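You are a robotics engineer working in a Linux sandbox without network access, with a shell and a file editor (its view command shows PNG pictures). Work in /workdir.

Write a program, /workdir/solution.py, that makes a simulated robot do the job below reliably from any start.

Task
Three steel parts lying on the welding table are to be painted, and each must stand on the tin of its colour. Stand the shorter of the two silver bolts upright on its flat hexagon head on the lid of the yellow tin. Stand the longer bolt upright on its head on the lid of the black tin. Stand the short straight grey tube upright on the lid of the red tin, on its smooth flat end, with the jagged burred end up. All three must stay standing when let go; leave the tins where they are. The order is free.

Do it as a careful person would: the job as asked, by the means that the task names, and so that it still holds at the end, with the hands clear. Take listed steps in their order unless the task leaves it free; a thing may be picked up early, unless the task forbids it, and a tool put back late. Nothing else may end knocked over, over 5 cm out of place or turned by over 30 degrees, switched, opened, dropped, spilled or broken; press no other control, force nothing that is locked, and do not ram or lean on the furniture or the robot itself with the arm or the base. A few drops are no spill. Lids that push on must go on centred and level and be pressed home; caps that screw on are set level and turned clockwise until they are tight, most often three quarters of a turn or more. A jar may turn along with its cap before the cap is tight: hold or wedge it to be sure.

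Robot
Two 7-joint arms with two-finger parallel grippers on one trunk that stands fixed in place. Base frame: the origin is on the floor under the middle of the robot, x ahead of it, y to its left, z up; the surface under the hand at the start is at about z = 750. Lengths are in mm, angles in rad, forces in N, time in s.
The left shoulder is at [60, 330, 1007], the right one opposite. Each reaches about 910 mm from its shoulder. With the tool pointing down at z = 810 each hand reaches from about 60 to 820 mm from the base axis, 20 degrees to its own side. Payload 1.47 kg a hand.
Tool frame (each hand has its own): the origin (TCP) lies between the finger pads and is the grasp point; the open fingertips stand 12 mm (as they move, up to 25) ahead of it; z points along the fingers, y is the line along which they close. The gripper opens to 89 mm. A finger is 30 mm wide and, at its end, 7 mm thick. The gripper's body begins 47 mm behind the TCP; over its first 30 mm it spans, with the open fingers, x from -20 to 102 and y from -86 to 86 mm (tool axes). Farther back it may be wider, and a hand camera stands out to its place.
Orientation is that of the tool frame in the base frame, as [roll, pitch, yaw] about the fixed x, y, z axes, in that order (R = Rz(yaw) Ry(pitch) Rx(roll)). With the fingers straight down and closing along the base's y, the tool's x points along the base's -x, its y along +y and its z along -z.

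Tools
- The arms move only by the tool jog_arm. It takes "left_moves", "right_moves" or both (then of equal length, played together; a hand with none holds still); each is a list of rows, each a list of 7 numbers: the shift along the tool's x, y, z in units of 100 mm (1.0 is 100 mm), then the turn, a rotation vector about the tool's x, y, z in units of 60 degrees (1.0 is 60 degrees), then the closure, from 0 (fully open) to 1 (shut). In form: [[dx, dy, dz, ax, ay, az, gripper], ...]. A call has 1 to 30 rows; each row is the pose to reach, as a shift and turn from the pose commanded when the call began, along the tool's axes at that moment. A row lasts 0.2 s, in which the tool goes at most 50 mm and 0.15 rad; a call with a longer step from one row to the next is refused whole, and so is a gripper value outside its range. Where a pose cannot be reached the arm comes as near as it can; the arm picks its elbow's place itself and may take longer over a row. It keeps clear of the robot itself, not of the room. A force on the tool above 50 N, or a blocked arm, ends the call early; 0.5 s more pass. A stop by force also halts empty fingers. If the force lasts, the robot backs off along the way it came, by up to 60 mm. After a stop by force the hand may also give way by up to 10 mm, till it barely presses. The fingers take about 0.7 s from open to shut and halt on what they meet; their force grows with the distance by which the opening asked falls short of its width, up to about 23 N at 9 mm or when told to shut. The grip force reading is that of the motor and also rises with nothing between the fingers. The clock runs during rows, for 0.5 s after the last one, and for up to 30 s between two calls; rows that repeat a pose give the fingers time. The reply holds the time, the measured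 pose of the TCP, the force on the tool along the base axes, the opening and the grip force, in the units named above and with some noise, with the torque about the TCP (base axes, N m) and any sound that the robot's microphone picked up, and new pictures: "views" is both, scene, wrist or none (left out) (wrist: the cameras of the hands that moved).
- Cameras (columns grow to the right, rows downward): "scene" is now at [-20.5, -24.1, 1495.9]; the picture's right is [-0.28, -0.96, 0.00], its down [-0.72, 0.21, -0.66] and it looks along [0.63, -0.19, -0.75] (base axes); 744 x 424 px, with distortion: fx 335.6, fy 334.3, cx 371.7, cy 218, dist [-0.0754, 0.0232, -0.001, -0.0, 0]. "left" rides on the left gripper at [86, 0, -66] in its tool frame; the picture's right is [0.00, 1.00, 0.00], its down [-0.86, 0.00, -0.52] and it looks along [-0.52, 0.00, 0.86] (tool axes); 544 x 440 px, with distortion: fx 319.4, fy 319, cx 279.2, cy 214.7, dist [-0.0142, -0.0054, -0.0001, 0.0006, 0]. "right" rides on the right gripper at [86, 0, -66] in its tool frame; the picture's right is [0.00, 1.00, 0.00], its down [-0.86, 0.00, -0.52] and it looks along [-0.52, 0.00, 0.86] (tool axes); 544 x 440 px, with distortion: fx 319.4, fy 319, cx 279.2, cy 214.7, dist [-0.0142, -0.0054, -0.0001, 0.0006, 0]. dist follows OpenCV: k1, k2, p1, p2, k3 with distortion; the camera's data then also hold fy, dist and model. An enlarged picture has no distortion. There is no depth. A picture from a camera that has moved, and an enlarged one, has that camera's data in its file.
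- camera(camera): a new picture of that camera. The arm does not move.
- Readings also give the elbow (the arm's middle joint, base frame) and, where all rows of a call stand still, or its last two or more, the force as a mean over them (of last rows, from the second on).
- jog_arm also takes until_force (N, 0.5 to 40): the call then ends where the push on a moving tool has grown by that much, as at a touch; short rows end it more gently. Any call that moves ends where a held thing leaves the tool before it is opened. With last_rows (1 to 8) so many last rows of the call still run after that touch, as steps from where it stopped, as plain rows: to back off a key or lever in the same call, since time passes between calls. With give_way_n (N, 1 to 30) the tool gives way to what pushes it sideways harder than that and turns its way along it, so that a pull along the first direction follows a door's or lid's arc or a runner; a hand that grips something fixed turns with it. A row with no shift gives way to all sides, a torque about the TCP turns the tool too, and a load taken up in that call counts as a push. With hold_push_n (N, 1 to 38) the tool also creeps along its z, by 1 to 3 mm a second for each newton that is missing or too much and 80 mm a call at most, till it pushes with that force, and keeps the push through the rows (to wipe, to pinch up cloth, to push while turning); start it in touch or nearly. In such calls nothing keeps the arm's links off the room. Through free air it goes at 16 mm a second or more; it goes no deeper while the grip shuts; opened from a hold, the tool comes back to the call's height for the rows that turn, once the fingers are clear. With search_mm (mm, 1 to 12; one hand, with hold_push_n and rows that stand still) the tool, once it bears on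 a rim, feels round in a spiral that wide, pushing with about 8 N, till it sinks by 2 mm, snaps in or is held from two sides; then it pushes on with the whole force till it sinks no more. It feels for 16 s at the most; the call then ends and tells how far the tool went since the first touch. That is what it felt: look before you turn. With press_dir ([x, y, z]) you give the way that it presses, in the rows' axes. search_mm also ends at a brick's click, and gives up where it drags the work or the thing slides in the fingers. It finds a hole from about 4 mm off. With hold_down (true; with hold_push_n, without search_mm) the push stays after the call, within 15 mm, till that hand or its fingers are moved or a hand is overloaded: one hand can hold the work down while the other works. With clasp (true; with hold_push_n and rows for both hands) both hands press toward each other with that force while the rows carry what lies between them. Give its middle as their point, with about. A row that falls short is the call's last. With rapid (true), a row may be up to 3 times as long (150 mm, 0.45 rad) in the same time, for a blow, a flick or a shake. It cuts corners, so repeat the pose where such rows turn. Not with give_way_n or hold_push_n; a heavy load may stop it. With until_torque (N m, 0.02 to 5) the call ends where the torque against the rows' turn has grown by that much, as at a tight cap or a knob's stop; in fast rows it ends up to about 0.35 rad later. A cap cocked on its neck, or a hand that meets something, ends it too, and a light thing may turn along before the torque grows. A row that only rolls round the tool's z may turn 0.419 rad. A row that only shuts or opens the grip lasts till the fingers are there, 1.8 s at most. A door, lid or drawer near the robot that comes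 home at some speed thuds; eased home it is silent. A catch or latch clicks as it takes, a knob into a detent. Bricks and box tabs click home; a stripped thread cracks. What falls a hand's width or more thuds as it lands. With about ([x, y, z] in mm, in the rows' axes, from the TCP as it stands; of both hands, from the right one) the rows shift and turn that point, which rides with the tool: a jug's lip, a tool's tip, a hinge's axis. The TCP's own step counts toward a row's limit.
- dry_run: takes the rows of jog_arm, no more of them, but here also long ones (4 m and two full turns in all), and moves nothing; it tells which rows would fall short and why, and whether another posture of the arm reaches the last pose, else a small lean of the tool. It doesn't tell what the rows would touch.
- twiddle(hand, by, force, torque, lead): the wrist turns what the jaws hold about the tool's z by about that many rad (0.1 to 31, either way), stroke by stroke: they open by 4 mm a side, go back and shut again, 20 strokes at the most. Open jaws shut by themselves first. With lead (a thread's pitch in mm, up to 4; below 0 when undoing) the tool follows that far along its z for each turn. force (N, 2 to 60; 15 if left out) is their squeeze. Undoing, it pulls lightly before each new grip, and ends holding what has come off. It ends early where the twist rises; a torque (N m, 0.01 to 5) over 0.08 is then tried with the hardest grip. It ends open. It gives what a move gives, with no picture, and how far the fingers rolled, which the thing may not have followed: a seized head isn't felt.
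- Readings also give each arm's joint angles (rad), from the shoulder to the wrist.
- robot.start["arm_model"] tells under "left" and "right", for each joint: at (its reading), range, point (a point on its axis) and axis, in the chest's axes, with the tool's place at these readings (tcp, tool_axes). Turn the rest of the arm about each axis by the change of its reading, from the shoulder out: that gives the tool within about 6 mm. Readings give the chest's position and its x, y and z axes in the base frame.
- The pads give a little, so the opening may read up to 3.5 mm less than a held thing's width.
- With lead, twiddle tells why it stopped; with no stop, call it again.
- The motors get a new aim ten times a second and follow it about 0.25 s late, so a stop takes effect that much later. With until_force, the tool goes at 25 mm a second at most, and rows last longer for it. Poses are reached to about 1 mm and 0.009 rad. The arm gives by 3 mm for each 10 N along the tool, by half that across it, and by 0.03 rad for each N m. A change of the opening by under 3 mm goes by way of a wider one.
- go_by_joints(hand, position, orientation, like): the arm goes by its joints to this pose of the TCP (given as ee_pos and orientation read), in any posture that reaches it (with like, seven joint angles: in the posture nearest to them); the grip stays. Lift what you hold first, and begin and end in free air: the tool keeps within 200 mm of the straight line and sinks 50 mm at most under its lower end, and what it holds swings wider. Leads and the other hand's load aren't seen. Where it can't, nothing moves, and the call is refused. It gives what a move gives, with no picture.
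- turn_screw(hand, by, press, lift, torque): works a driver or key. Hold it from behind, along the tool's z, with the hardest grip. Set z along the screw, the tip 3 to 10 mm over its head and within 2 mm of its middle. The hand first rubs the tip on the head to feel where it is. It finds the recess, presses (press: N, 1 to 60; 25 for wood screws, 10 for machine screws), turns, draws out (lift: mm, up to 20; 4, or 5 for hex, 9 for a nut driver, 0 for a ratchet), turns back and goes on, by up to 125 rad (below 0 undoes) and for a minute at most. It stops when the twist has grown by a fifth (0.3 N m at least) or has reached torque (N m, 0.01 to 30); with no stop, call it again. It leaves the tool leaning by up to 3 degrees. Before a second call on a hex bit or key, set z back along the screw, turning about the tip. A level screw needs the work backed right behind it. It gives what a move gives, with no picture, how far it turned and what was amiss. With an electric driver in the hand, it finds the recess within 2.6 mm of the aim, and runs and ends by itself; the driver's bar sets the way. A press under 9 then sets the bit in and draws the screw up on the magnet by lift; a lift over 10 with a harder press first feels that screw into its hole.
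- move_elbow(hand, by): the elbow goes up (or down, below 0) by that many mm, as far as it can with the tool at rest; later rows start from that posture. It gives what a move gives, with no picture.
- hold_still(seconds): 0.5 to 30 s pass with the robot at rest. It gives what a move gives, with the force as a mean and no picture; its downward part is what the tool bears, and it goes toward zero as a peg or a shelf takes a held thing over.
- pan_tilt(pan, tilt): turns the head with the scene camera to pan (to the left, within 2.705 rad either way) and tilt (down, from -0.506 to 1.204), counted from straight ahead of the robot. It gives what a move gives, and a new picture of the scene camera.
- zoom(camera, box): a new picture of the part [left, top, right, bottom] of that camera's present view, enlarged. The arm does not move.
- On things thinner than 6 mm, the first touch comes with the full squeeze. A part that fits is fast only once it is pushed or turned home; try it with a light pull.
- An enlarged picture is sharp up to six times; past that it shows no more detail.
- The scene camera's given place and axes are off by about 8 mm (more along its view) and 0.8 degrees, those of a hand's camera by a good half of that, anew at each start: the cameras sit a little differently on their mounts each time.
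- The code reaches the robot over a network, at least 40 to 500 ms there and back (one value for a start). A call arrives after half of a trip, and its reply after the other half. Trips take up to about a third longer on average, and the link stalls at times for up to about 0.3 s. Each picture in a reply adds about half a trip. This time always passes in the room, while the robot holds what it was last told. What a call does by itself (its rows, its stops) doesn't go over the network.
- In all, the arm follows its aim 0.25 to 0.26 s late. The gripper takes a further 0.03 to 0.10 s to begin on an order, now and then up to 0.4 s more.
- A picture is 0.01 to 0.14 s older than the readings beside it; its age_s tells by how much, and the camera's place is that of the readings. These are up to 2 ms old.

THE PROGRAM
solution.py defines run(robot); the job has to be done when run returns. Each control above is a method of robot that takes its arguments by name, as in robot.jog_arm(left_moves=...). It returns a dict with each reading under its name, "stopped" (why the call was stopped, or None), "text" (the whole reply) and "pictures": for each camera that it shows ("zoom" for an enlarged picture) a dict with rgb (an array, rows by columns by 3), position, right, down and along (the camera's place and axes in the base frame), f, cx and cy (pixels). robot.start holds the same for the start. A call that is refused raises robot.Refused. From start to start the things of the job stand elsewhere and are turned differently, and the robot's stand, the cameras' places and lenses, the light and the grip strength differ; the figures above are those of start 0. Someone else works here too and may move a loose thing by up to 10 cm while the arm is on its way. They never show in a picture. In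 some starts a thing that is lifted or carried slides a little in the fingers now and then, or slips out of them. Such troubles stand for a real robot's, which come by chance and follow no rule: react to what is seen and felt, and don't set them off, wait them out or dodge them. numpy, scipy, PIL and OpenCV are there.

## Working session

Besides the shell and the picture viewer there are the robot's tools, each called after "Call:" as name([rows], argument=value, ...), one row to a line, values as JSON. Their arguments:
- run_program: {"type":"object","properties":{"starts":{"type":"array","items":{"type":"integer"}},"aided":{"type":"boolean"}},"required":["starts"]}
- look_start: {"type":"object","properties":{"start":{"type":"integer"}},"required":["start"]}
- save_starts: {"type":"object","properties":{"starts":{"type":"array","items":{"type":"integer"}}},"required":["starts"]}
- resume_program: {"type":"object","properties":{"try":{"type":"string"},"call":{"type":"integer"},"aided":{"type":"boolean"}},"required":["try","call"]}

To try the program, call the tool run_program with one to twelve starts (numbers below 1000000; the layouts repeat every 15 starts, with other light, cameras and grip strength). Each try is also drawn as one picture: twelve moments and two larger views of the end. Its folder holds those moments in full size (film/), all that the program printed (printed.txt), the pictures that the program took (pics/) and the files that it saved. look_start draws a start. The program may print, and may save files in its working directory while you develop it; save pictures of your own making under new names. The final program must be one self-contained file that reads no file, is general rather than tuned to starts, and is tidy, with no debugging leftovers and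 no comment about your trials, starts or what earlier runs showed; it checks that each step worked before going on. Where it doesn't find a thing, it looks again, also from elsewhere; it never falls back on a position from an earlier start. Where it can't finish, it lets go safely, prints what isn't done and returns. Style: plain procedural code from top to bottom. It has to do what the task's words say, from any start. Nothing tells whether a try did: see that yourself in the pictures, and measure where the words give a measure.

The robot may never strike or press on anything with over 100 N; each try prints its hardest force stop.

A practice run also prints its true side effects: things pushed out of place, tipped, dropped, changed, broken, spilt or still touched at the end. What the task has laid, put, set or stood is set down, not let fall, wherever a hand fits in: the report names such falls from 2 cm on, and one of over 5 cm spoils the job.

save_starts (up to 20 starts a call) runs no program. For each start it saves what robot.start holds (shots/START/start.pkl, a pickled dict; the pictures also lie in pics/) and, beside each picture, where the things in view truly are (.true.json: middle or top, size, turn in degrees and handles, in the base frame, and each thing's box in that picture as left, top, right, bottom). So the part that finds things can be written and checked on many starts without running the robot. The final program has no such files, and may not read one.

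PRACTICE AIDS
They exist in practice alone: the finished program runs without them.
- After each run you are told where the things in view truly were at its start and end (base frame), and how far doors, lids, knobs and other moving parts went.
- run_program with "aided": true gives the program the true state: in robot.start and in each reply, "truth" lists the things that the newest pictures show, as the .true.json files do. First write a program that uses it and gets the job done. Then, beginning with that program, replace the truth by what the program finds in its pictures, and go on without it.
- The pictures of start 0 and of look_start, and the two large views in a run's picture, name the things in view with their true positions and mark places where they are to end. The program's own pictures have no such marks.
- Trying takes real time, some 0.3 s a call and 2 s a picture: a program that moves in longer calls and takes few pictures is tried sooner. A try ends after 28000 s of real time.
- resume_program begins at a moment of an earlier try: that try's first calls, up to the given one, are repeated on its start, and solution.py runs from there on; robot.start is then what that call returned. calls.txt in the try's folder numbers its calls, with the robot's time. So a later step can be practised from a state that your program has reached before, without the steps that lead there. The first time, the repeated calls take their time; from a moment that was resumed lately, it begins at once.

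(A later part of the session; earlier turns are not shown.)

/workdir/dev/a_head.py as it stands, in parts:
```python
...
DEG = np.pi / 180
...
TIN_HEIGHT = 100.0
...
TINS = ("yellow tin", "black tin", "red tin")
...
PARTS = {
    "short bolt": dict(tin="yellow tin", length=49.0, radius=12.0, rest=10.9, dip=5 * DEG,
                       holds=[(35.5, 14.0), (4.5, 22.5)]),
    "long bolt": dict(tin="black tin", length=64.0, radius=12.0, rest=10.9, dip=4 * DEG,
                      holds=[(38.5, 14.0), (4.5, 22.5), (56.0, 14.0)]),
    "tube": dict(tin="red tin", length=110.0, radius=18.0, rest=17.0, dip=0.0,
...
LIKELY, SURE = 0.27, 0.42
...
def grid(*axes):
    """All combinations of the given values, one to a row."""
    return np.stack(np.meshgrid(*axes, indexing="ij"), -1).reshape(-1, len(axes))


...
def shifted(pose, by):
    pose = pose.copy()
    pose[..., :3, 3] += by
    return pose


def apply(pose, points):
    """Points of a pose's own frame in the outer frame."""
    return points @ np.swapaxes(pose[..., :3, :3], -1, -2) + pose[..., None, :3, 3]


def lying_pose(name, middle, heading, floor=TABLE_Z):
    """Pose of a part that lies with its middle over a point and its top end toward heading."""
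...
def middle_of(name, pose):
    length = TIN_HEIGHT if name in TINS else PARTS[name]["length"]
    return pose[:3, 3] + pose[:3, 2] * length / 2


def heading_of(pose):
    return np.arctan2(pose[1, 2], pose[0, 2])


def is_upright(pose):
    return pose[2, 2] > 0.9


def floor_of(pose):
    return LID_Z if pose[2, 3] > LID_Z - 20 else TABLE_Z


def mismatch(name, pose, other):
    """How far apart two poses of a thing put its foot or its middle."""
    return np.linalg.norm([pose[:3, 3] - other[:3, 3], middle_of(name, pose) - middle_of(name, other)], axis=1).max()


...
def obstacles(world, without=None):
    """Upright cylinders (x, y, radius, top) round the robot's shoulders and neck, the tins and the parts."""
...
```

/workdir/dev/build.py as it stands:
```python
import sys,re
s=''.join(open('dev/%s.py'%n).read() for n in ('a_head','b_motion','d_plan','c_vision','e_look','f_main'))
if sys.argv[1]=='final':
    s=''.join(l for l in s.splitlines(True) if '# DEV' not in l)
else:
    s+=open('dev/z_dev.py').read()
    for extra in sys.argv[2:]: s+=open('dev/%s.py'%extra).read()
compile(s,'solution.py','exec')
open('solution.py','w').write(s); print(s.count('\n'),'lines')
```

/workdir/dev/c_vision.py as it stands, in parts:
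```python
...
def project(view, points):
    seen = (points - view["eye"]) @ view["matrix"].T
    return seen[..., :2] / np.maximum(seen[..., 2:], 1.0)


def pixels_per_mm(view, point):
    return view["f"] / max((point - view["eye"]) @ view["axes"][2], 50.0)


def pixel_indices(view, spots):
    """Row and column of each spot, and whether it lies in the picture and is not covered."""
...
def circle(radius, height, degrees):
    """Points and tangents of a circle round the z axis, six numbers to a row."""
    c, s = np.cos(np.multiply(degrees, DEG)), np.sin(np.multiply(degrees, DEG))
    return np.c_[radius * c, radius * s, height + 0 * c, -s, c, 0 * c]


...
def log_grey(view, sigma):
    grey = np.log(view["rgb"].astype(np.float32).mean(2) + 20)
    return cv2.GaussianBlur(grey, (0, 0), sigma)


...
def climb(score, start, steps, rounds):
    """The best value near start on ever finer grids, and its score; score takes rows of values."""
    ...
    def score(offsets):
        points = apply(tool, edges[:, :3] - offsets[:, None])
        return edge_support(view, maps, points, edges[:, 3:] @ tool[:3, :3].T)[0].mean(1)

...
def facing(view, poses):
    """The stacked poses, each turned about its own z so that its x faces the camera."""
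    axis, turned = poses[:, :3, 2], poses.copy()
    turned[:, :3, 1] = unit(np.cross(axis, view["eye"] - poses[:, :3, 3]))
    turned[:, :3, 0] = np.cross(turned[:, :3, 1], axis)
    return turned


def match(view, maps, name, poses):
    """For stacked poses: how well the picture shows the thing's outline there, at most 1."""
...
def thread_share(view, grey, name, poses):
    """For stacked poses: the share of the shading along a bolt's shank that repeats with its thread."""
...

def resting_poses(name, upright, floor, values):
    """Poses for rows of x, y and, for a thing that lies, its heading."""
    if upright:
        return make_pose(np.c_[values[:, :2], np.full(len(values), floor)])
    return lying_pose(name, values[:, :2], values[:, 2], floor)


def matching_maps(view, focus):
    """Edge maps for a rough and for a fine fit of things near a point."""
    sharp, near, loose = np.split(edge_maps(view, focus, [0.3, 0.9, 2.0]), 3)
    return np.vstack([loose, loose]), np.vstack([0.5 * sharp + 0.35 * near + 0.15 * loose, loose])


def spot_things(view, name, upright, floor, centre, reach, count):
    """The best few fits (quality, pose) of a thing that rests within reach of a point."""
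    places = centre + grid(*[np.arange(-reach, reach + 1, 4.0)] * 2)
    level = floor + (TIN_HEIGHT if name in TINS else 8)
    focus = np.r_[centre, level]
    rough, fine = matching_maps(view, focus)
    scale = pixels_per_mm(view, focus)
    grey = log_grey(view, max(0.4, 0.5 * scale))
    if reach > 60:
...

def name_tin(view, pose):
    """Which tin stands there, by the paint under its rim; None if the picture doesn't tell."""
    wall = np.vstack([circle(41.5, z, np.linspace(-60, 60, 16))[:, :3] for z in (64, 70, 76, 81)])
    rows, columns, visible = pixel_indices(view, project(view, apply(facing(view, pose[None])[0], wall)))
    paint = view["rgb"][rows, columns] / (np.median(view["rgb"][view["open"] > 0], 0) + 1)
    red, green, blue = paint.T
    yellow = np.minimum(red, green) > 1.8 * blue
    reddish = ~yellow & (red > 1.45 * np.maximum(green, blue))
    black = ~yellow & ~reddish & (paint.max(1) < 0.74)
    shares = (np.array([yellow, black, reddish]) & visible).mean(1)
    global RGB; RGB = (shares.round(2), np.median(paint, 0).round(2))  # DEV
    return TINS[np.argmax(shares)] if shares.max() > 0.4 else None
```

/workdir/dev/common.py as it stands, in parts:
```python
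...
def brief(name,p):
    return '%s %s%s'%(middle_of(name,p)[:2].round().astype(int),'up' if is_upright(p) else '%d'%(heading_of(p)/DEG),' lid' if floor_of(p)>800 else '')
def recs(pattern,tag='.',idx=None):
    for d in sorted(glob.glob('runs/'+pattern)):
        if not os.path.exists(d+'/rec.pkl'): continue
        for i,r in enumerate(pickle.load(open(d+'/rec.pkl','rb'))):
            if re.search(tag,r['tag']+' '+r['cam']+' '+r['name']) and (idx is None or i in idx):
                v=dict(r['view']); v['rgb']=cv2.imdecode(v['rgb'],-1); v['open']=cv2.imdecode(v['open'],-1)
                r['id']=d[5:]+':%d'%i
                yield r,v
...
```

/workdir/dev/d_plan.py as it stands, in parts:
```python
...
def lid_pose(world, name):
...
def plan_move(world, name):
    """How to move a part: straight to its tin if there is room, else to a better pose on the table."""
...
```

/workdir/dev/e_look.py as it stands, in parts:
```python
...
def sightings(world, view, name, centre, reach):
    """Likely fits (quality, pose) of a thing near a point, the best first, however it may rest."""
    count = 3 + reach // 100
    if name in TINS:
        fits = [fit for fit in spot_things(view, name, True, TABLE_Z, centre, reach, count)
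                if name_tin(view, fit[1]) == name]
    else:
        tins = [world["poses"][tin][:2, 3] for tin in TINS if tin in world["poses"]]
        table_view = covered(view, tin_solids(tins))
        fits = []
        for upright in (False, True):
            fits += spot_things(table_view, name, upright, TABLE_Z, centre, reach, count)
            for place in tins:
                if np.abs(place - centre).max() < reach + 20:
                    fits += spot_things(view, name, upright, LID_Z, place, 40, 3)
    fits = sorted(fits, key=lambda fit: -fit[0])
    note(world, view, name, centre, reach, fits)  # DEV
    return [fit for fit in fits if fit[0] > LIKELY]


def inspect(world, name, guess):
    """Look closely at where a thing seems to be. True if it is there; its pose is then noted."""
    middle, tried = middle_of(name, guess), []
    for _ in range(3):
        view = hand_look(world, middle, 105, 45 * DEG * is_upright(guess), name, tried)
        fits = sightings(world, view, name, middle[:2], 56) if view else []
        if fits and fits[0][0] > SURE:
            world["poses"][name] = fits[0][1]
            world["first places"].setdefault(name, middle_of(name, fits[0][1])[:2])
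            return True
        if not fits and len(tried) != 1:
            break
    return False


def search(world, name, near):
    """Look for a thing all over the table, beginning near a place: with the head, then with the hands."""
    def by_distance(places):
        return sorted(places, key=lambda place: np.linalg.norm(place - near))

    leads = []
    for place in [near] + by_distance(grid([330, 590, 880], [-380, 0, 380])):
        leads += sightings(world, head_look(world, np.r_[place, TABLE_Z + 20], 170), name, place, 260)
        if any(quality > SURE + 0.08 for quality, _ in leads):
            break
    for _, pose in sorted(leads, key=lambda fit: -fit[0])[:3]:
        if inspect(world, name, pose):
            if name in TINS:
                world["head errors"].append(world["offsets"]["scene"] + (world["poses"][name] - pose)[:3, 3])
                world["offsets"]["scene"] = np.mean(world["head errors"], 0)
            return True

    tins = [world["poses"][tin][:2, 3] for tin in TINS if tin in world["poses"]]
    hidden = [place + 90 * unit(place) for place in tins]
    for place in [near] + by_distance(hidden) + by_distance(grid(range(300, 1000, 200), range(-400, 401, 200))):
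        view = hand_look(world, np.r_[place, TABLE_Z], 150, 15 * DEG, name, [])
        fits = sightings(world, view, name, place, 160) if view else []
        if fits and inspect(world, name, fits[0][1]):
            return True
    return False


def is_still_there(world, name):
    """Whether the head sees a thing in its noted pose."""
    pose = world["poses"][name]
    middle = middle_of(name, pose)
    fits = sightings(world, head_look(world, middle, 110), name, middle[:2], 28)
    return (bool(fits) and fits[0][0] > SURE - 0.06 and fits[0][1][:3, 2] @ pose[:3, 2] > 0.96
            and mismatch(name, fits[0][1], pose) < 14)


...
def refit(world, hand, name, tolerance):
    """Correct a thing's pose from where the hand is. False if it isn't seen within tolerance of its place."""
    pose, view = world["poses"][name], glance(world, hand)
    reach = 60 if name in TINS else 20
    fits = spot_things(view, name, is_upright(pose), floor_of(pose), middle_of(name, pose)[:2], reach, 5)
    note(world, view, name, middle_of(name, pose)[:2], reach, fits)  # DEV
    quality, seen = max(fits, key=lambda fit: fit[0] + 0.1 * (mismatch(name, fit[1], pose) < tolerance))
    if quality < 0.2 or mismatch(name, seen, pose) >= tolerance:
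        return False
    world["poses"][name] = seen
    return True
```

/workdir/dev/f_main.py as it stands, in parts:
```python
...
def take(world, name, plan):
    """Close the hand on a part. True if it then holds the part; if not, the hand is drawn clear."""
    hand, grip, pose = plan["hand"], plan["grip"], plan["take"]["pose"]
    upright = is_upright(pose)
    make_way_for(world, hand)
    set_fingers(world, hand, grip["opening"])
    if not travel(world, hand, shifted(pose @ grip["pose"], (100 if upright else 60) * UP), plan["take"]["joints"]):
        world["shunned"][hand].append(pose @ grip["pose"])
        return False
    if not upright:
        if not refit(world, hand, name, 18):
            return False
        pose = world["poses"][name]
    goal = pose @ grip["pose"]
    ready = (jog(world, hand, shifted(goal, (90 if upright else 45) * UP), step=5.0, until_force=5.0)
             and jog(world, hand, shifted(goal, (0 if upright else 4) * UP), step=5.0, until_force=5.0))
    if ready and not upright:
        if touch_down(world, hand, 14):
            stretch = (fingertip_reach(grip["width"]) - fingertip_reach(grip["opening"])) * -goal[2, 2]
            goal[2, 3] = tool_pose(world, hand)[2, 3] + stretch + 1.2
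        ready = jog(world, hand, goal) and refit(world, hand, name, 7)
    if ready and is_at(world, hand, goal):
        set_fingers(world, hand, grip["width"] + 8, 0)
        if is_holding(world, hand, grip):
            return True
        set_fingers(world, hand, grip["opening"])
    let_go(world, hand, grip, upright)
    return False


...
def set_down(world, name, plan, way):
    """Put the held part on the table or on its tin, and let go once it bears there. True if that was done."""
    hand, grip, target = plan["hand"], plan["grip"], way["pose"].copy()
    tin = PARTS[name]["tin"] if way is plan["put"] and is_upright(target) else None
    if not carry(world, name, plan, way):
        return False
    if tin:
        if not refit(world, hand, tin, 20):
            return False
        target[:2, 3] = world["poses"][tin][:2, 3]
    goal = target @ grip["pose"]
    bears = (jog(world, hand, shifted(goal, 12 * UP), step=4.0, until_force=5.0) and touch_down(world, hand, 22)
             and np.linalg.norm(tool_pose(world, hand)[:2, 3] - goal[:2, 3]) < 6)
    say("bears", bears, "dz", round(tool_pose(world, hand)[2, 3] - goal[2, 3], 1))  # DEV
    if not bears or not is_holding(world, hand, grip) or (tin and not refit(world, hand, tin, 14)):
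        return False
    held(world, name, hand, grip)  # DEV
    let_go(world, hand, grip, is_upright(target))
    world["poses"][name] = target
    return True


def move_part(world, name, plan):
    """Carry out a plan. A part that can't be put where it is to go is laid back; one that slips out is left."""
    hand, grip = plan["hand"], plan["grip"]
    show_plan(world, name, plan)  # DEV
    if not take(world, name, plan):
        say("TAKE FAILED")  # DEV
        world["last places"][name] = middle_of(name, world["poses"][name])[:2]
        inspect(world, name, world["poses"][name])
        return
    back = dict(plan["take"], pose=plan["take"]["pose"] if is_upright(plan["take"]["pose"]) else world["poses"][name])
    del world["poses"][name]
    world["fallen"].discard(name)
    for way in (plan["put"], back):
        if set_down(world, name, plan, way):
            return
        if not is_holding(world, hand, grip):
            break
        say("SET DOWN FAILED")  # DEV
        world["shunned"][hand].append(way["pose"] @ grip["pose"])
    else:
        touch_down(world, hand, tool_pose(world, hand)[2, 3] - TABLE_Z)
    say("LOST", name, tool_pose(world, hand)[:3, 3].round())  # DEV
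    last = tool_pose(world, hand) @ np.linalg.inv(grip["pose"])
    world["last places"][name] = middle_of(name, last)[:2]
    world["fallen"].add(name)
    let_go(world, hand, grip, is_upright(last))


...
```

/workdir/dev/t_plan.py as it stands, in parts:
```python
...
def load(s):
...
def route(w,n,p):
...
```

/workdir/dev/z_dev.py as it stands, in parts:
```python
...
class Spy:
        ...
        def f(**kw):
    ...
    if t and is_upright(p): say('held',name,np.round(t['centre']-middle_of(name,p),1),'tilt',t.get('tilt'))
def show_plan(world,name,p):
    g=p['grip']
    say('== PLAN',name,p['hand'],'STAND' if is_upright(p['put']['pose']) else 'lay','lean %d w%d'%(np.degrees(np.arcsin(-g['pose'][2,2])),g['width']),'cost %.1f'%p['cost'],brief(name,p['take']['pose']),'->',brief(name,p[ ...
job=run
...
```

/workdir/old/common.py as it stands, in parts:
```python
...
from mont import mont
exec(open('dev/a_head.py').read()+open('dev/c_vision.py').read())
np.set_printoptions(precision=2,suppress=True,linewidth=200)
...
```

View /workdir/pics/m.png

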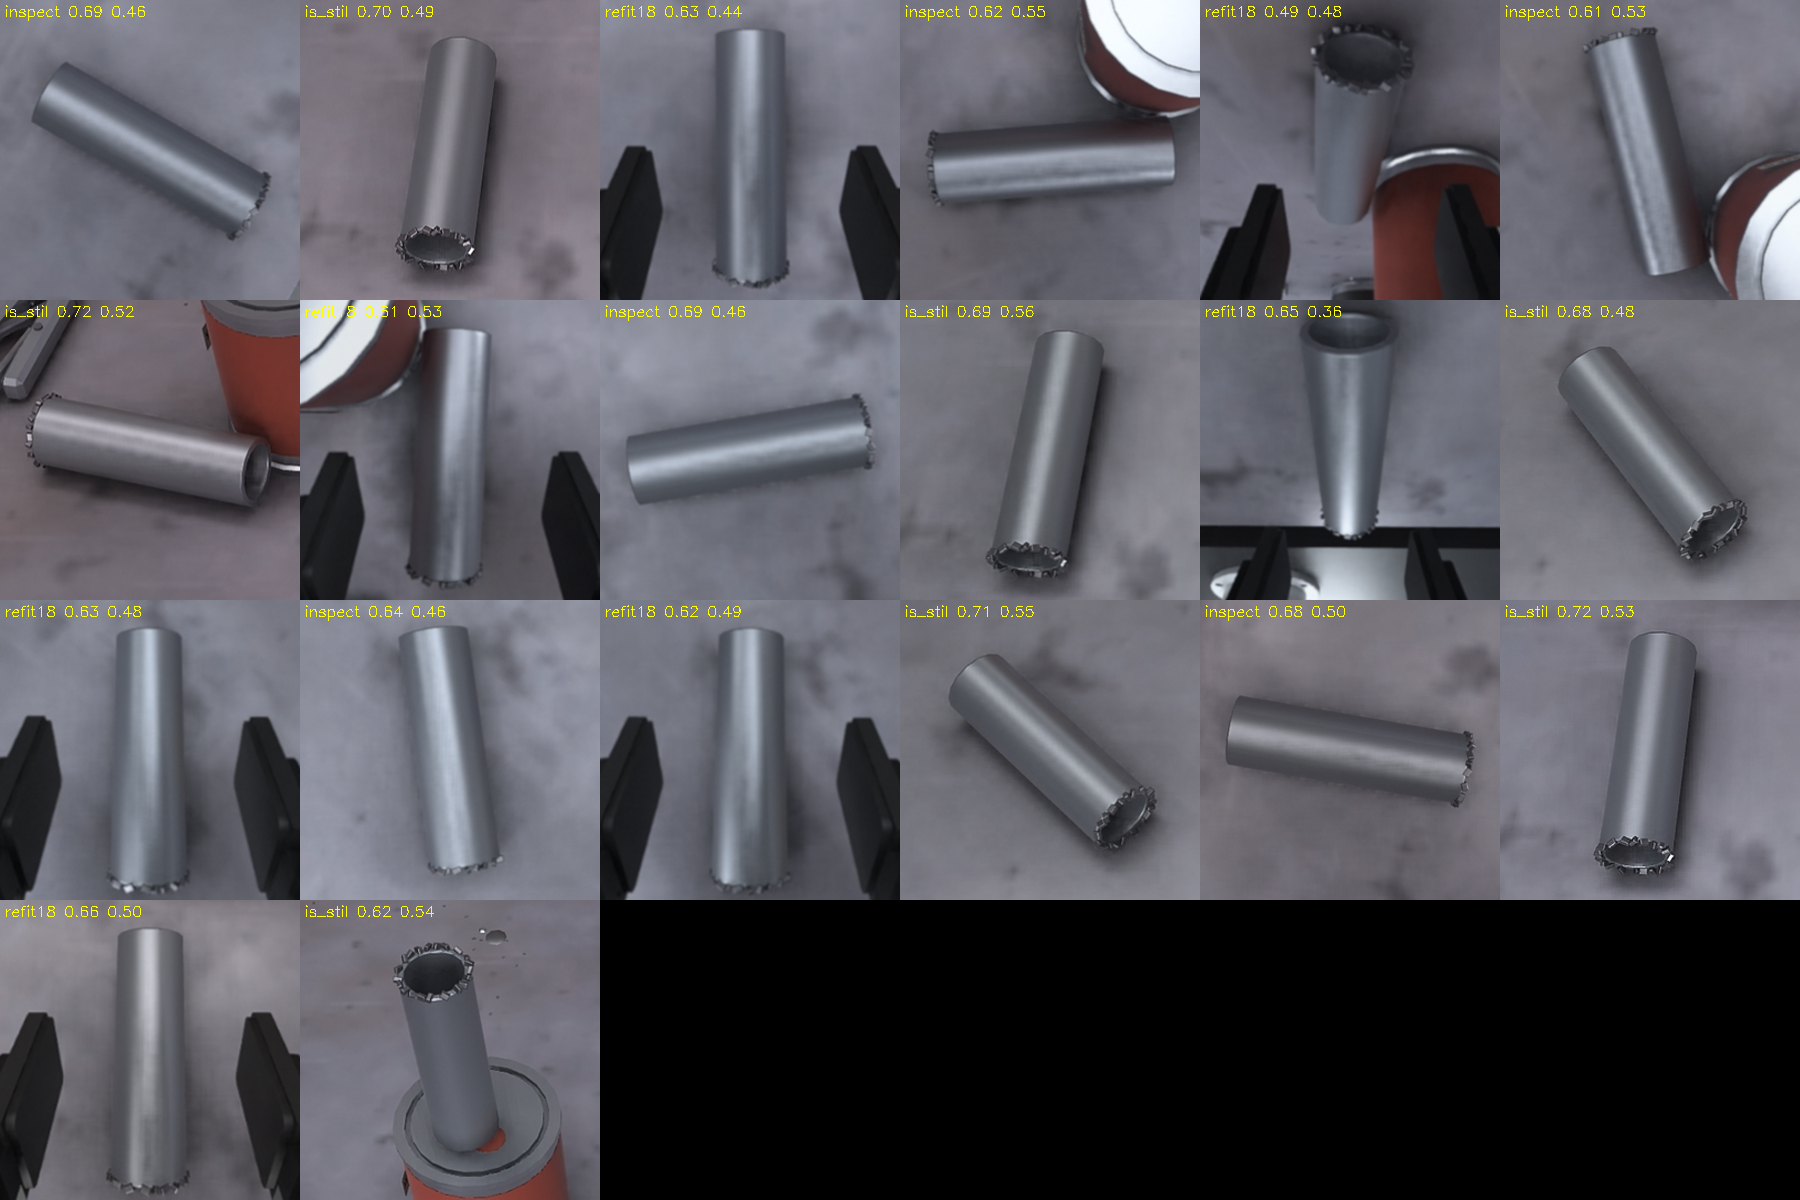

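```bash
cd /workdir; python3 - <<'E'
s=open('dev/c_vision.py').read()
s=s.replace('''def resting_poses(''','''def burr_share(view, grey, pose):
    """Of the roughness along a tube's two rims, the share of the top one."""
    angles, roughness = np.arange(-66, 67, 3), []
    for end in (0.0, PARTS["tube"]["length"]):
        arcs = np.stack([circle(17.3, end + z, angles)[:, :3] for z in range(-4, 5)])
        spots = project(view, apply(facing(view, pose[None])[0], arcs)).astype(np.float32)
        shading = cv2.remap(grey, spots, None, cv2.INTER_LINEAR)
        kinks = np.abs(shading[:, :-4] - 2 * shading[:, 2:-2] + shading[:, 4:]) * pixel_indices(view, spots)[2][:, 2:-2]
        roughness.append(np.median(kinks, 1).max() + 0.005)
    return roughness[1] / sum(roughness)


def resting_poses(''')
a=s.index('def spot_things'); b=s.index('def name_tin')
s=s[:a]+'''def spot_things(view, name, upright, floor, centre, reach, count, heading=None):
    """The best few fits (quality, pose) of a thing that rests within reach of a point.

    Thread and burrs tell what it is and which way it lies, unless that is known as a heading.
    """
    places = centre + grid(*[np.arange(-reach, reach + 1, 4.0)] * 2)
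    level = floor + (TIN_HEIGHT if name in TINS else 8)
    focus = np.r_[centre, level]
    rough, fine = matching_maps(view, focus)
    scale = pixels_per_mm(view, focus)
    grey = log_grey(view, max(0.4, 0.5 * scale))
    if reach > 60:
        rows, columns, visible = pixel_indices(view, project(view, np.c_[places, np.full(len(places), level)]))
        size = 1 + int(scale * (90 if name in TINS else 45 if name == "tube" else 14))
        places = places[cv2.blur(rough.max(0), (size, size))[rows, columns] * visible > 0.12]
    trials = places
    if not upright:
        headings = np.arange(0, 360, 8) * DEG if heading is None else [heading]
        trials = np.c_[np.repeat(places, len(headings), 0), np.tile(headings, len(places))]

    def shape(values, maps):
        return match(view, maps, name, resting_poses(name, upright, floor, values))

    def thread(values):
        return thread_share(view, grey, name, resting_poses(name, upright, floor, values))

    def for_all(score):
        return np.concatenate([score(trials[k:k + 500]) for k in range(0, len(trials), 500)] + [[]])

    threaded = name.endswith("bolt") and heading is None
    bonus = 0.0
    if threaded:
        bonus = for_all(thread)
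        likely = np.argsort(-bonus)[:4000]
        trials, bonus = trials[likely], 0.5 * np.minimum(bonus[likely], 0.6)
    scores = for_all(lambda values: shape(values, rough)) + bonus
    fits = []
    while len(fits) < count and len(trials):
        first = trials[np.argmax(scores)]
        values, quality = climb(lambda values: shape(values, fine), first, [1.5, 1.5, 3 * DEG][:len(first)], 5)
        pose = resting_poses(name, upright, floor, values[None])[0]
        if threaded:
            quality *= min(1.0, thread(values[None])[0] / 0.45)
        elif name == "tube" and heading is None:
            quality *= min(1.0, burr_share(view, grey, pose) / 0.7)
        fits.append((quality, pose))
        apart = np.linalg.norm(trials[:, :2] - first[:2], axis=1) > (40 if name in TINS else 14)
        other = apart | (np.cos(trials - first)[:, 2:] < 0).any(1)
        trials, scores = trials[other], scores[other]
    return sorted(fits, key=lambda fit: -fit[0])


'''+s[b:]
open('dev/c_vision.py','w').write(s)

s=open('dev/e_look.py').read()
s=s.replace('''    reach = 60 if name in TINS else 20
    fits = spot_things(view, name, is_upright(pose), floor_of(pose), middle_of(name, pose)[:2], reach, 5)
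''','''    reach = 60 if name in TINS else 24
    fits = spot_things(view, name, is_upright(pose), floor_of(pose), middle_of(name, pose)[:2], reach, 8, heading_of(pose))
''')
s=s.replace('''    return (bool(fits) and fits[0][0] > SURE - 0.06 and fits[0][1][:3, 2] @ pose[:3, 2] > 0.96
            and mismatch(name, fits[0][1], pose) < 14)
''','''    return any(quality > max(SURE, fits[0][0]) - 0.05 and seen[:3, 2] @ pose[:3, 2] > 0.97
               and mismatch(name, seen, pose) < 14 for quality, seen in fits)
''')
s=s.replace('''    middle, tried = middle_of(name, guess), []
''','''    middle, tried = middle_of(name, guess), []
    slant = (45 if name in TINS else 60) * DEG * is_upright(guess)
''').replace("45 * DEG * is_upright(guess), name","slant, name").replace("count = 3 + reach // 100","count = 3 + reach // 50")
s=s.replace("quality > SURE + 0.08","quality > SURE + 0.1 * (name == \"tube\")")
open('dev/e_look.py','w').write(s)
E
cat > /tmp/q.py <<'E'
exec(open('dev/common.py').read())
for i,t,v,F in pickle.load(open('/tmp/tubes.pkl','rb')):
    p=F[0][1]; g=log_grey(v,max(.4,.5*pixels_per_mm(v,p[:3,3])))
    G=spot_things(v,'tube',is_upright(p),floor_of(p),middle_of('tube',p)[:2],28,3)
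    print(t[:7],'%.2f'%burr_share(v,g,p),np.round([q for q,_ in G],2),end=' | ')
print()
seen=set()
for r,v in recs('005*','refit(7|18)'):
    n=r['name']; p=r['poses'][n]; k=(r['id'].split(':')[0],r['tag'],tuple((v['eye']/30).round()))
    if k in seen: continue
    seen.add(k)
    F=spot_things(v,n,False,750.,middle_of(n,p)[:2],24,8,heading_of(p))
    out=[]
    for d in (15,-15,35,-35):
        pp=shifted(p,d*p[:3,2]*[1,1,0]); G=spot_things(v,n,False,750.,middle_of(n,pp)[:2],24,8,heading_of(p))
        q,sn=max(G,key=lambda f:f[0]+0.1*(mismatch(n,f[1],pp)<7)); out.append('%.2f%s'%(q,'!' if mismatch(n,sn,pp)<7 and q>.2 else ''))
    print(r['id'],r['tag'],n,[(round(q,2),round(mismatch(n,f,p))) for q,f in F[:3]],out)
for r,v in recs('005*','search.*tube'):
    F=sightings(dict(poses=r['poses']),v,'tube',r['centre'],r['reach']); print(r['id'],[(round(q,2),brief('tube',f)) for q,f in F[:3]])
E
python3 /tmp/q.py
```

```text
inspect 0.73 [0.68 0.42 0.18] | is_stil 0.91 [0.7  0.4  0.05] | refit18 0.73 [0.63 0.4  0.17] | inspect 0.65 [0.54 0.42 0.32] | refit18 0.07 [0.48 0.23 0.04] | inspect 0.64 [0.53 0.34 0.24] | is_stil 0.85 [0.67 0.43 0.14] | refit18 0.67 [0.56 0.34 0.23] | inspect 0.66 [0.67 0.4  0.2 ] | is_stil 0.91 [0.7  0.41 0.09] | refit18 0.78 [0.65 0.33 0.31] | is_stil 0.89 [0.68 0.37 0.07] | refit18 0.81 [0.64 0.4  0.09] | inspect 0.78 [0.64 0.48 0.15] | refit18 0.72 [0.62 0.38 0.21] | is_stil 0.85 [0.71 0.4  0.12] | inspect 0.77 [0.67 0.39 0.18] | is_stil 0.91 [0.72 0.4  0.05] | refit18 0.79 [0.66 0.38 0.13] | is_stil 0.93 [0.62 0.31 0.07] | 
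005_start0:26 refit18 short bolt [(0.64, 5), (0.36, 5), (0.36, 14)] ['0.63', '0.64', '0.62', '0.24']
005_start0:27 refit7 short bolt [(0.53, 1), (0.4, 11), (0.37, 17)] ['0.52', '0.53', '0.46', '0.39']
005_start0:34 refit18 short bolt [(0.61, 5), (0.41, 6), (0.33, 15)] ['0.61', '0.64', '0.47', '0.57']
005_start0:35 refit7 short bolt [(0.62, 1), (0.25, 16), (0.24, 14)] ['0.62', '0.62', '0.60', '0.63']
005_start0:43 refit18 short bolt [(0.61, 5), (0.34, 13), (0.28, 11)] ['0.61', '0.65', '0.58', '0.59']
005_start0:44 refit7 short bolt [(0.6, 1), (0.32, 7), (0.25, 21)] ['0.60', '0.55', '0.57', '0.34']
005_start0:53 refit18 tube [(0.63, 1), (0.38, 23), (0.34, 11)] ['0.63', '0.63', '0.24', '0.27!']
005_start0:54 refit7 tube [(0.33, 1), (0.27, 24), (0.2, 40)] ['0.33', '0.33', '0.14', '0.29']
005_start0:62 refit18 tube [(0.47, 11), (0.26, 29), (0.26, 25)] ['0.48', '0.48', '0.47', '0.25']
005_start0:63 refit7 tube [(0.32, 19), (0.31, 7), (0.21, 18)] ['0.33', '0.28', '0.30', '0.21']
005_start0:71 refit18 tube [(0.61, 3), (0.34, 17), (0.32, 27)] ['0.61', '0.59', '0.26', '0.33!']
005_start0:72 refit7 tube [(0.33, 26), (0.3, 1), (0.25, 39)] ['0.30', '0.33', '0.12', '0.32']
005_start0:269 refit18 long bolt [(0.63, 3), (0.36, 13), (0.19, 24)] ['0.63', '0.60', '0.36', '0.34']
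005_start0:270 refit7 long bolt [(0.38, 1), (0.24, 18), (0.18, 15)] ['0.38', '0.37', '0.23!', '0.12']
005_start0:278 refit18 long bolt [(0.63, 2), (0.35, 16), (0.34, 10)] ['0.63', '0.61', '0.37', '0.33']
005_start12:27 refit18 long bolt [(0.63, 2), (0.27, 14), (0.23, 18)] ['0.62', '0.64', '0.43', '0.30']
005_start12:28 refit7 long bolt [(0.57, 1), (0.32, 10), (0.26, 25)] ['0.57', '0.56', '0.41', '0.31']
005_start12:37 refit18 tube [(0.65, 2), (0.36, 18), (0.29, 26)] ['0.65', '0.62', '0.49', '0.52']
005_start12:38 refit7 tube [(0.51, 2), (0.35, 13), (0.34, 15)] ['0.52', '0.51', '0.40', '0.30']
005_start12:47 refit7 tube [(0.52, 1), (0.38, 11), (0.34, 15)] ['0.53', '0.52', '0.40', '0.28']
005_start12:54 refit18 tube [(0.63, 1), (0.4, 19), (0.3, 17)] ['0.64', '0.65', '0.63', '0.65']
005_start12:55 refit7 tube [(0.38, 1), (0.35, 16), (0.31, 33)] ['0.38', '0.38', '0.37', '0.32!']
005_start12:63 refit18 tube [(0.62, 2), (0.41, 15), (0.34, 17)] ['0.62', '0.63', '0.62', '0.62']
005_start12:64 refit7 tube [(0.33, 15), (0.33, 2), (0.32, 36)] ['0.33', '0.34', '0.32', '0.32!']
005_start12:100 refit7 tube [(0.33, 1), (0.33, 26), (0.23, 27)] ['0.35', '0.33', '0.32', '0.31!']
005_start12:252 refit18 short bolt [(0.54, 2), (0.34, 10), (0.21, 19)] ['0.49', '0.57', '0.42', '0.27']
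005_start12:253 refit7 short bolt [(0.55, 5), (0.36, 8), (0.23, 22)] ['0.56', '0.56', '0.26', '0.29']
005_start12:270 refit18 short bolt [(0.61, 2), (0.33, 11), (0.31, 13)] ['0.62', '0.57', '0.30', '0.33']
005_start12:271 refit7 short bolt [(0.37, 2), (0.23, 24), (0.22, 14)] ['0.41', '0.35', '0.37', '0.17']
005_start9:18 refit18 short bolt [(0.63, 2), (0.35, 12), (0.23, 15)] ['0.64', '0.63', '0.23', '0.33']
005_start9:19 refit7 short bolt [(0.39, 2), (0.28, 32), (0.26, 24)] ['0.40', '0.37', '0.31', '0.18']
005_start9:171 refit18 short bolt [(0.63, 2), (0.3, 13), (0.23, 17)] ['0.63', '0.61', '0.21', '0.29']
005_start9:234 refit18 long bolt [(0.11, 24), (0.08, 22), (0.08, 31)] ['0.04', '0.25', '0.12', '0.33']
005_start9:242 refit18 long bolt [(0.63, 9), (0.34, 5), (0.2, 24)] ['0.62', '0.56!', '0.24', '0.55']
005_start9:243 refit7 long bolt [(0.57, 1), (0.24, 23), (0.2, 18)] ['0.57', '0.57', '0.38', '0.29']
005_start9:251 refit18 long bolt [(0.64, 2), (0.3, 15), (0.28, 27)] ['0.64', '0.58', '0.27', '0.28']
005_start9:252 refit7 long bolt [(0.59, 0), (0.24, 25), (0.18, 34)] ['0.58', '0.59', '0.27', '0.30']
005_start9:262 refit18 long bolt [(0.57, 1), (0.32, 17), (0.28, 28)] ['0.57', '0.57', '0.55', '0.28']
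005_start9:263 refit7 long bolt [(0.56, 1), (0.29, 20), (0.24, 16)] ['0.56', '0.55', '0.56', '0.57']
005_start9:272 refit18 tube [(0.66, 3), (0.45, 13), (0.34, 25)] ['0.67', '0.67', '0.30', '0.29!']
005_start9:273 refit7 tube [(0.39, 2), (0.34, 16), (0.29, 32)] ['0.39', '0.36!', '0.16', '0.34!']
005_start0:24 [(0.67, '[466 182] 179'), (0.39, '[463 169] 167'), (0.37, '[478 182] 179')]
005_start0:60 [(0.7, '[721 276] 75'), (0.47, '[708 282] 56'), (0.44, '[739 280] 99')]
005_start12:23 [(0.34, '[680 305] 120 lid'), (0.34, '[623 298] 121 lid'), (0.32, '[614 312] 120 lid')]
005_start12:24 [(0.31, '[677 254] -41 lid'), (0.31, '[689 262] -60 lid'), (0.3, '[425   3] 96')]
005_start12:25 [(0.6, '[312 234] 179'), (0.42, '[311 224] 171'), (0.39, '[192 225] -89')]
005_start12:44 [(0.61, '[316 232] 179'), (0.33, '[158 257] -91'), (0.32, '[163  85] -83')]
005_start12:61 [(0.68, '[377 209] -131'), (0.44, '[369 214] -124'), (0.39, '[386 220] -132')]
005_start9:14 [(0.38, '[808 296] 114'), (0.36, '[770 328] 163'), (0.32, '[816 326] 156')]
005_start9:15 [(0.29, '[493 -49] 109')]
005_start9:16 [(0.66, '[363 177] -179'), (0.4, '[376 177] -179'), (0.37, '[358 162] 156')]
```

```bash
cd /workdir; cat > /tmp/q.py <<'E'
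exec(open('dev/common.py').read())
S=pickle.load(open('/tmp/tubes.pkl','rb'))
def bs(view,grey,pose,k,red,r=17.3,A=66):
    angles, roughness = np.arange(-A, A+1, 3), []
    for end in (0.0, 110):
        arcs = np.stack([circle(r, end + z, angles)[:, :3] for z in range(-4, 5)])
        spots = project(view, apply(facing(view, pose[None])[0], arcs)).astype(np.float32)
        s = cv2.remap(grey, spots, None, cv2.INTER_LINEAR)
        if red>=2: s=s[2:]-s[:-2]
        kinks = np.abs(s[:, :-2*k] - 2 * s[:, k:-k] + s[:, 2*k:])
        roughness.append((np.median(kinks, 1) if red%2==0 else kinks.mean(1)).max() + 0.005)
    return roughness[1] / sum(roughness)
for k in (2,3,4):
  for red in (0,1,2,3):
    print(k,red,np.array([bs(v,log_grey(v,max(.4,.5*pixels_per_mm(v,F[0][1][:3,3]))),F[0][1],k,red) for i,t,v,F in S]))
E
python3 /tmp/q.py
```

```text
2 0 [0.73 0.91 0.73 0.65 0.07 0.64 0.85 0.67 0.66 0.91 0.78 0.89 0.81 0.78 0.72 0.85 0.77 0.91 0.79 0.93]
2 1 [0.75 0.91 0.77 0.46 0.07 0.56 0.82 0.66 0.73 0.9  0.78 0.89 0.85 0.78 0.74 0.84 0.79 0.91 0.81 0.89]
2 2 [0.77 0.93 0.76 0.8  0.05 0.71 0.81 0.76 0.75 0.93 0.72 0.93 0.88 0.81 0.81 0.89 0.8  0.95 0.86 0.93]
2 3 [0.8  0.94 0.77 0.57 0.04 0.59 0.8  0.75 0.79 0.93 0.71 0.92 0.89 0.82 0.82 0.89 0.84 0.94 0.87 0.91]
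3 0 [0.68 0.85 0.63 0.58 0.07 0.55 0.74 0.59 0.63 0.83 0.76 0.85 0.82 0.77 0.64 0.8  0.71 0.83 0.74 0.87]
3 1 [0.7  0.86 0.69 0.39 0.08 0.46 0.78 0.6  0.64 0.83 0.75 0.86 0.83 0.74 0.68 0.77 0.71 0.85 0.76 0.83]
3 2 [0.71 0.9  0.69 0.71 0.05 0.65 0.78 0.69 0.68 0.89 0.7  0.9  0.89 0.75 0.76 0.85 0.72 0.92 0.83 0.87]
3 3 [0.74 0.91 0.72 0.52 0.05 0.54 0.75 0.67 0.72 0.88 0.69 0.9  0.87 0.78 0.76 0.84 0.77 0.92 0.83 0.87]
4 0 [0.61 0.82 0.55 0.46 0.1  0.45 0.66 0.59 0.61 0.73 0.73 0.81 0.79 0.68 0.6  0.74 0.64 0.74 0.65 0.84]
4 1 [0.62 0.8  0.6  0.34 0.09 0.35 0.71 0.58 0.59 0.77 0.73 0.81 0.78 0.7  0.63 0.71 0.65 0.79 0.69 0.82]
4 2 [0.66 0.84 0.62 0.58 0.06 0.58 0.66 0.67 0.64 0.78 0.62 0.87 0.85 0.72 0.69 0.78 0.7  0.85 0.81 0.9 ]
4 3 [0.65 0.84 0.65 0.49 0.07 0.49 0.72 0.64 0.64 0.81 0.64 0.86 0.84 0.74 0.7  0.76 0.68 0.87 0.77 0.86]
```

```bash
cd /workdir; python3 - <<'E'
s=open('dev/c_vision.py').read()
a=s.index("        kinks = np.abs(shading[:, :-4]"); b=s.index("    return roughness[1]")
s=s[:a]+'''        steps = (shading[2:] - shading[:-2]) * pixel_indices(view, spots[1:-1])[2]
        kinks = np.abs(steps[:, :-4] - 2 * steps[:, 2:-2] + steps[:, 4:])
        roughness.append(np.median(kinks, 1).max() + 0.005)
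'''+s[b:]
s=s.replace("burr_share(view, grey, pose) / 0.7)","burr_share(view, grey, pose) / 0.72)")
open('dev/c_vision.py','w').write(s)
s=open('dev/e_look.py').read()
s=s.replace('''"""Correct a thing's pose from where the hand is. False if it isn't seen within tolerance of its place."""''','''"""A thing's pose as seen from where the hand is; None if it isn't within tolerance of its noted pose."""''')
s=s.replace('''    if quality < 0.2 or mismatch(name, seen, pose) >= tolerance:
        return False
    world["poses"][name] = seen
    return True
''','''    return seen if quality > 0.2 and mismatch(name, seen, pose) < tolerance else None
''')
open('dev/e_look.py','w').write(s)
s=open('dev/f_main.py').read()
s=s.replace('''        if not refit(world, hand, name, 18):
            return False
        pose = world["poses"][name]
''','''        pose = refit(world, hand, name, 18)
        if pose is None:
            return False
        world["poses"][name] = pose
''')
s=s.replace('''        world["shunned"][hand].append(pose @ grip["pose"])
''','')
s=s.replace("and refit(world, hand, name, 7)","and refit(world, hand, name, 8) is not None")
s=s.replace('''        if not refit(world, hand, tin, 20):
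            return False
        target[:2, 3] = world["poses"][tin][:2, 3]
''','''        seen = refit(world, hand, tin, 16)
        if seen is None:
            return False
        world["poses"][tin], target[:2, 3] = seen, seen[:2, 3]
''')
s=s.replace("(tin and not refit(world, hand, tin, 14))","(tin and refit(world, hand, tin, 15) is None)")
s=s.replace('''        world["last places"][name] = middle_of(name, world["poses"][name])[:2]
        inspect(world, name, world["poses"][name])
        return
    back = dict(plan["take"], pose=plan["take"]["pose"] if is_upright(plan["take"]["pose"]) else world["poses"][name])
''','''        aimed = plan["take"]["pose"]
        if inspect(world, name, aimed) and mismatch(name, world["poses"][name], aimed) < 15:
            world["shunned"][hand].append(aimed @ grip["pose"])
        return
''').replace('(plan["put"], back)','(plan["put"], plan["take"])')
open('dev/f_main.py','w').write(s)
s=open('dev/z_dev.py').read()
s=s.replace("def show_plan(world,name,p):\n","def show_plan(world,name,p):\n    if sum('FAILED' in l for l in LINES)>6: raise RuntimeError('too many failures')\n")
open('dev/z_dev.py','w').write(s)
E
cat > dev/t_mc.py <<'E'
exec(open('dev/t_plan.py').read().split('if __name')[0])
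rng=np.random.default_rng(int(sys.argv[1]))
for k in range(int(sys.argv[2])):
    s=rng.integers(15); w=load(s)
    order=sorted(PARTS,key=lambda n:-w['poses'][PARTS[n]['tin']][0,3]); i=rng.integers(3); n=order[i]
    for m in order[:i]: w['poses'][m]=lid_pose(w,m)
    tin=PARTS[n]['tin'] if rng.random()<.6 else TINS[rng.integers(3)]
    while True:
        a=rng.uniform(0,6.28); c=w['poses'][tin][:2,3]+rng.uniform(45,110)*np.array([np.cos(a),np.sin(a)])
        p=lying_pose(n,c,rng.uniform(0,6.28)); L=PARTS[n]['length']
        z=np.linspace(0,L,12); r=np.where(z<10,12,7) if n!='tube' else 17+0*z
        pts=apply(p,np.vstack([np.c_[0*z,f*r,z] for f in (-1,0,1)]))
        posts=obstacles(w,n); gap=(np.linalg.norm(pts[:,None,:2]-posts[:,:2],axis=2)-posts[:,2]).min()
        if 0<gap<12: break
    w['poses'][n]=p; w['attempts'][n]=2; t0=time.time()
    pl=plan_move(w,n); rel=round((heading_of(p)-a)/DEG)%360
    if pl is None: print(s,n,tin,c.round(),'at',round(a/DEG),'head',round(heading_of(p)/DEG),'rel',rel,'gap %.0f'%gap,'NONE',flush=True)
    else: print(s,n,tin,c.round(),'at',round(a/DEG),'rel',rel,'gap %.0f'%gap,'STAND' if is_upright(pl['put']['pose']) else 'lay','w%d'%pl['grip']['width'],'c %.1f'%pl['take']['cost'],route(w,n,pl),'%.0fs'%(time.time()-t0),flush=True)
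E
python3 dev/build.py dev; export OMP_NUM_THREADS=1; nohup python3 dev/t_mc.py 1 150 > /tmp/mc.txt 2>&1 &
nohup sh -c 'sleep 200; top -bn1 | head -15' > /tmp/top.txt 2>&1 &
```

```text
1226 lines
```

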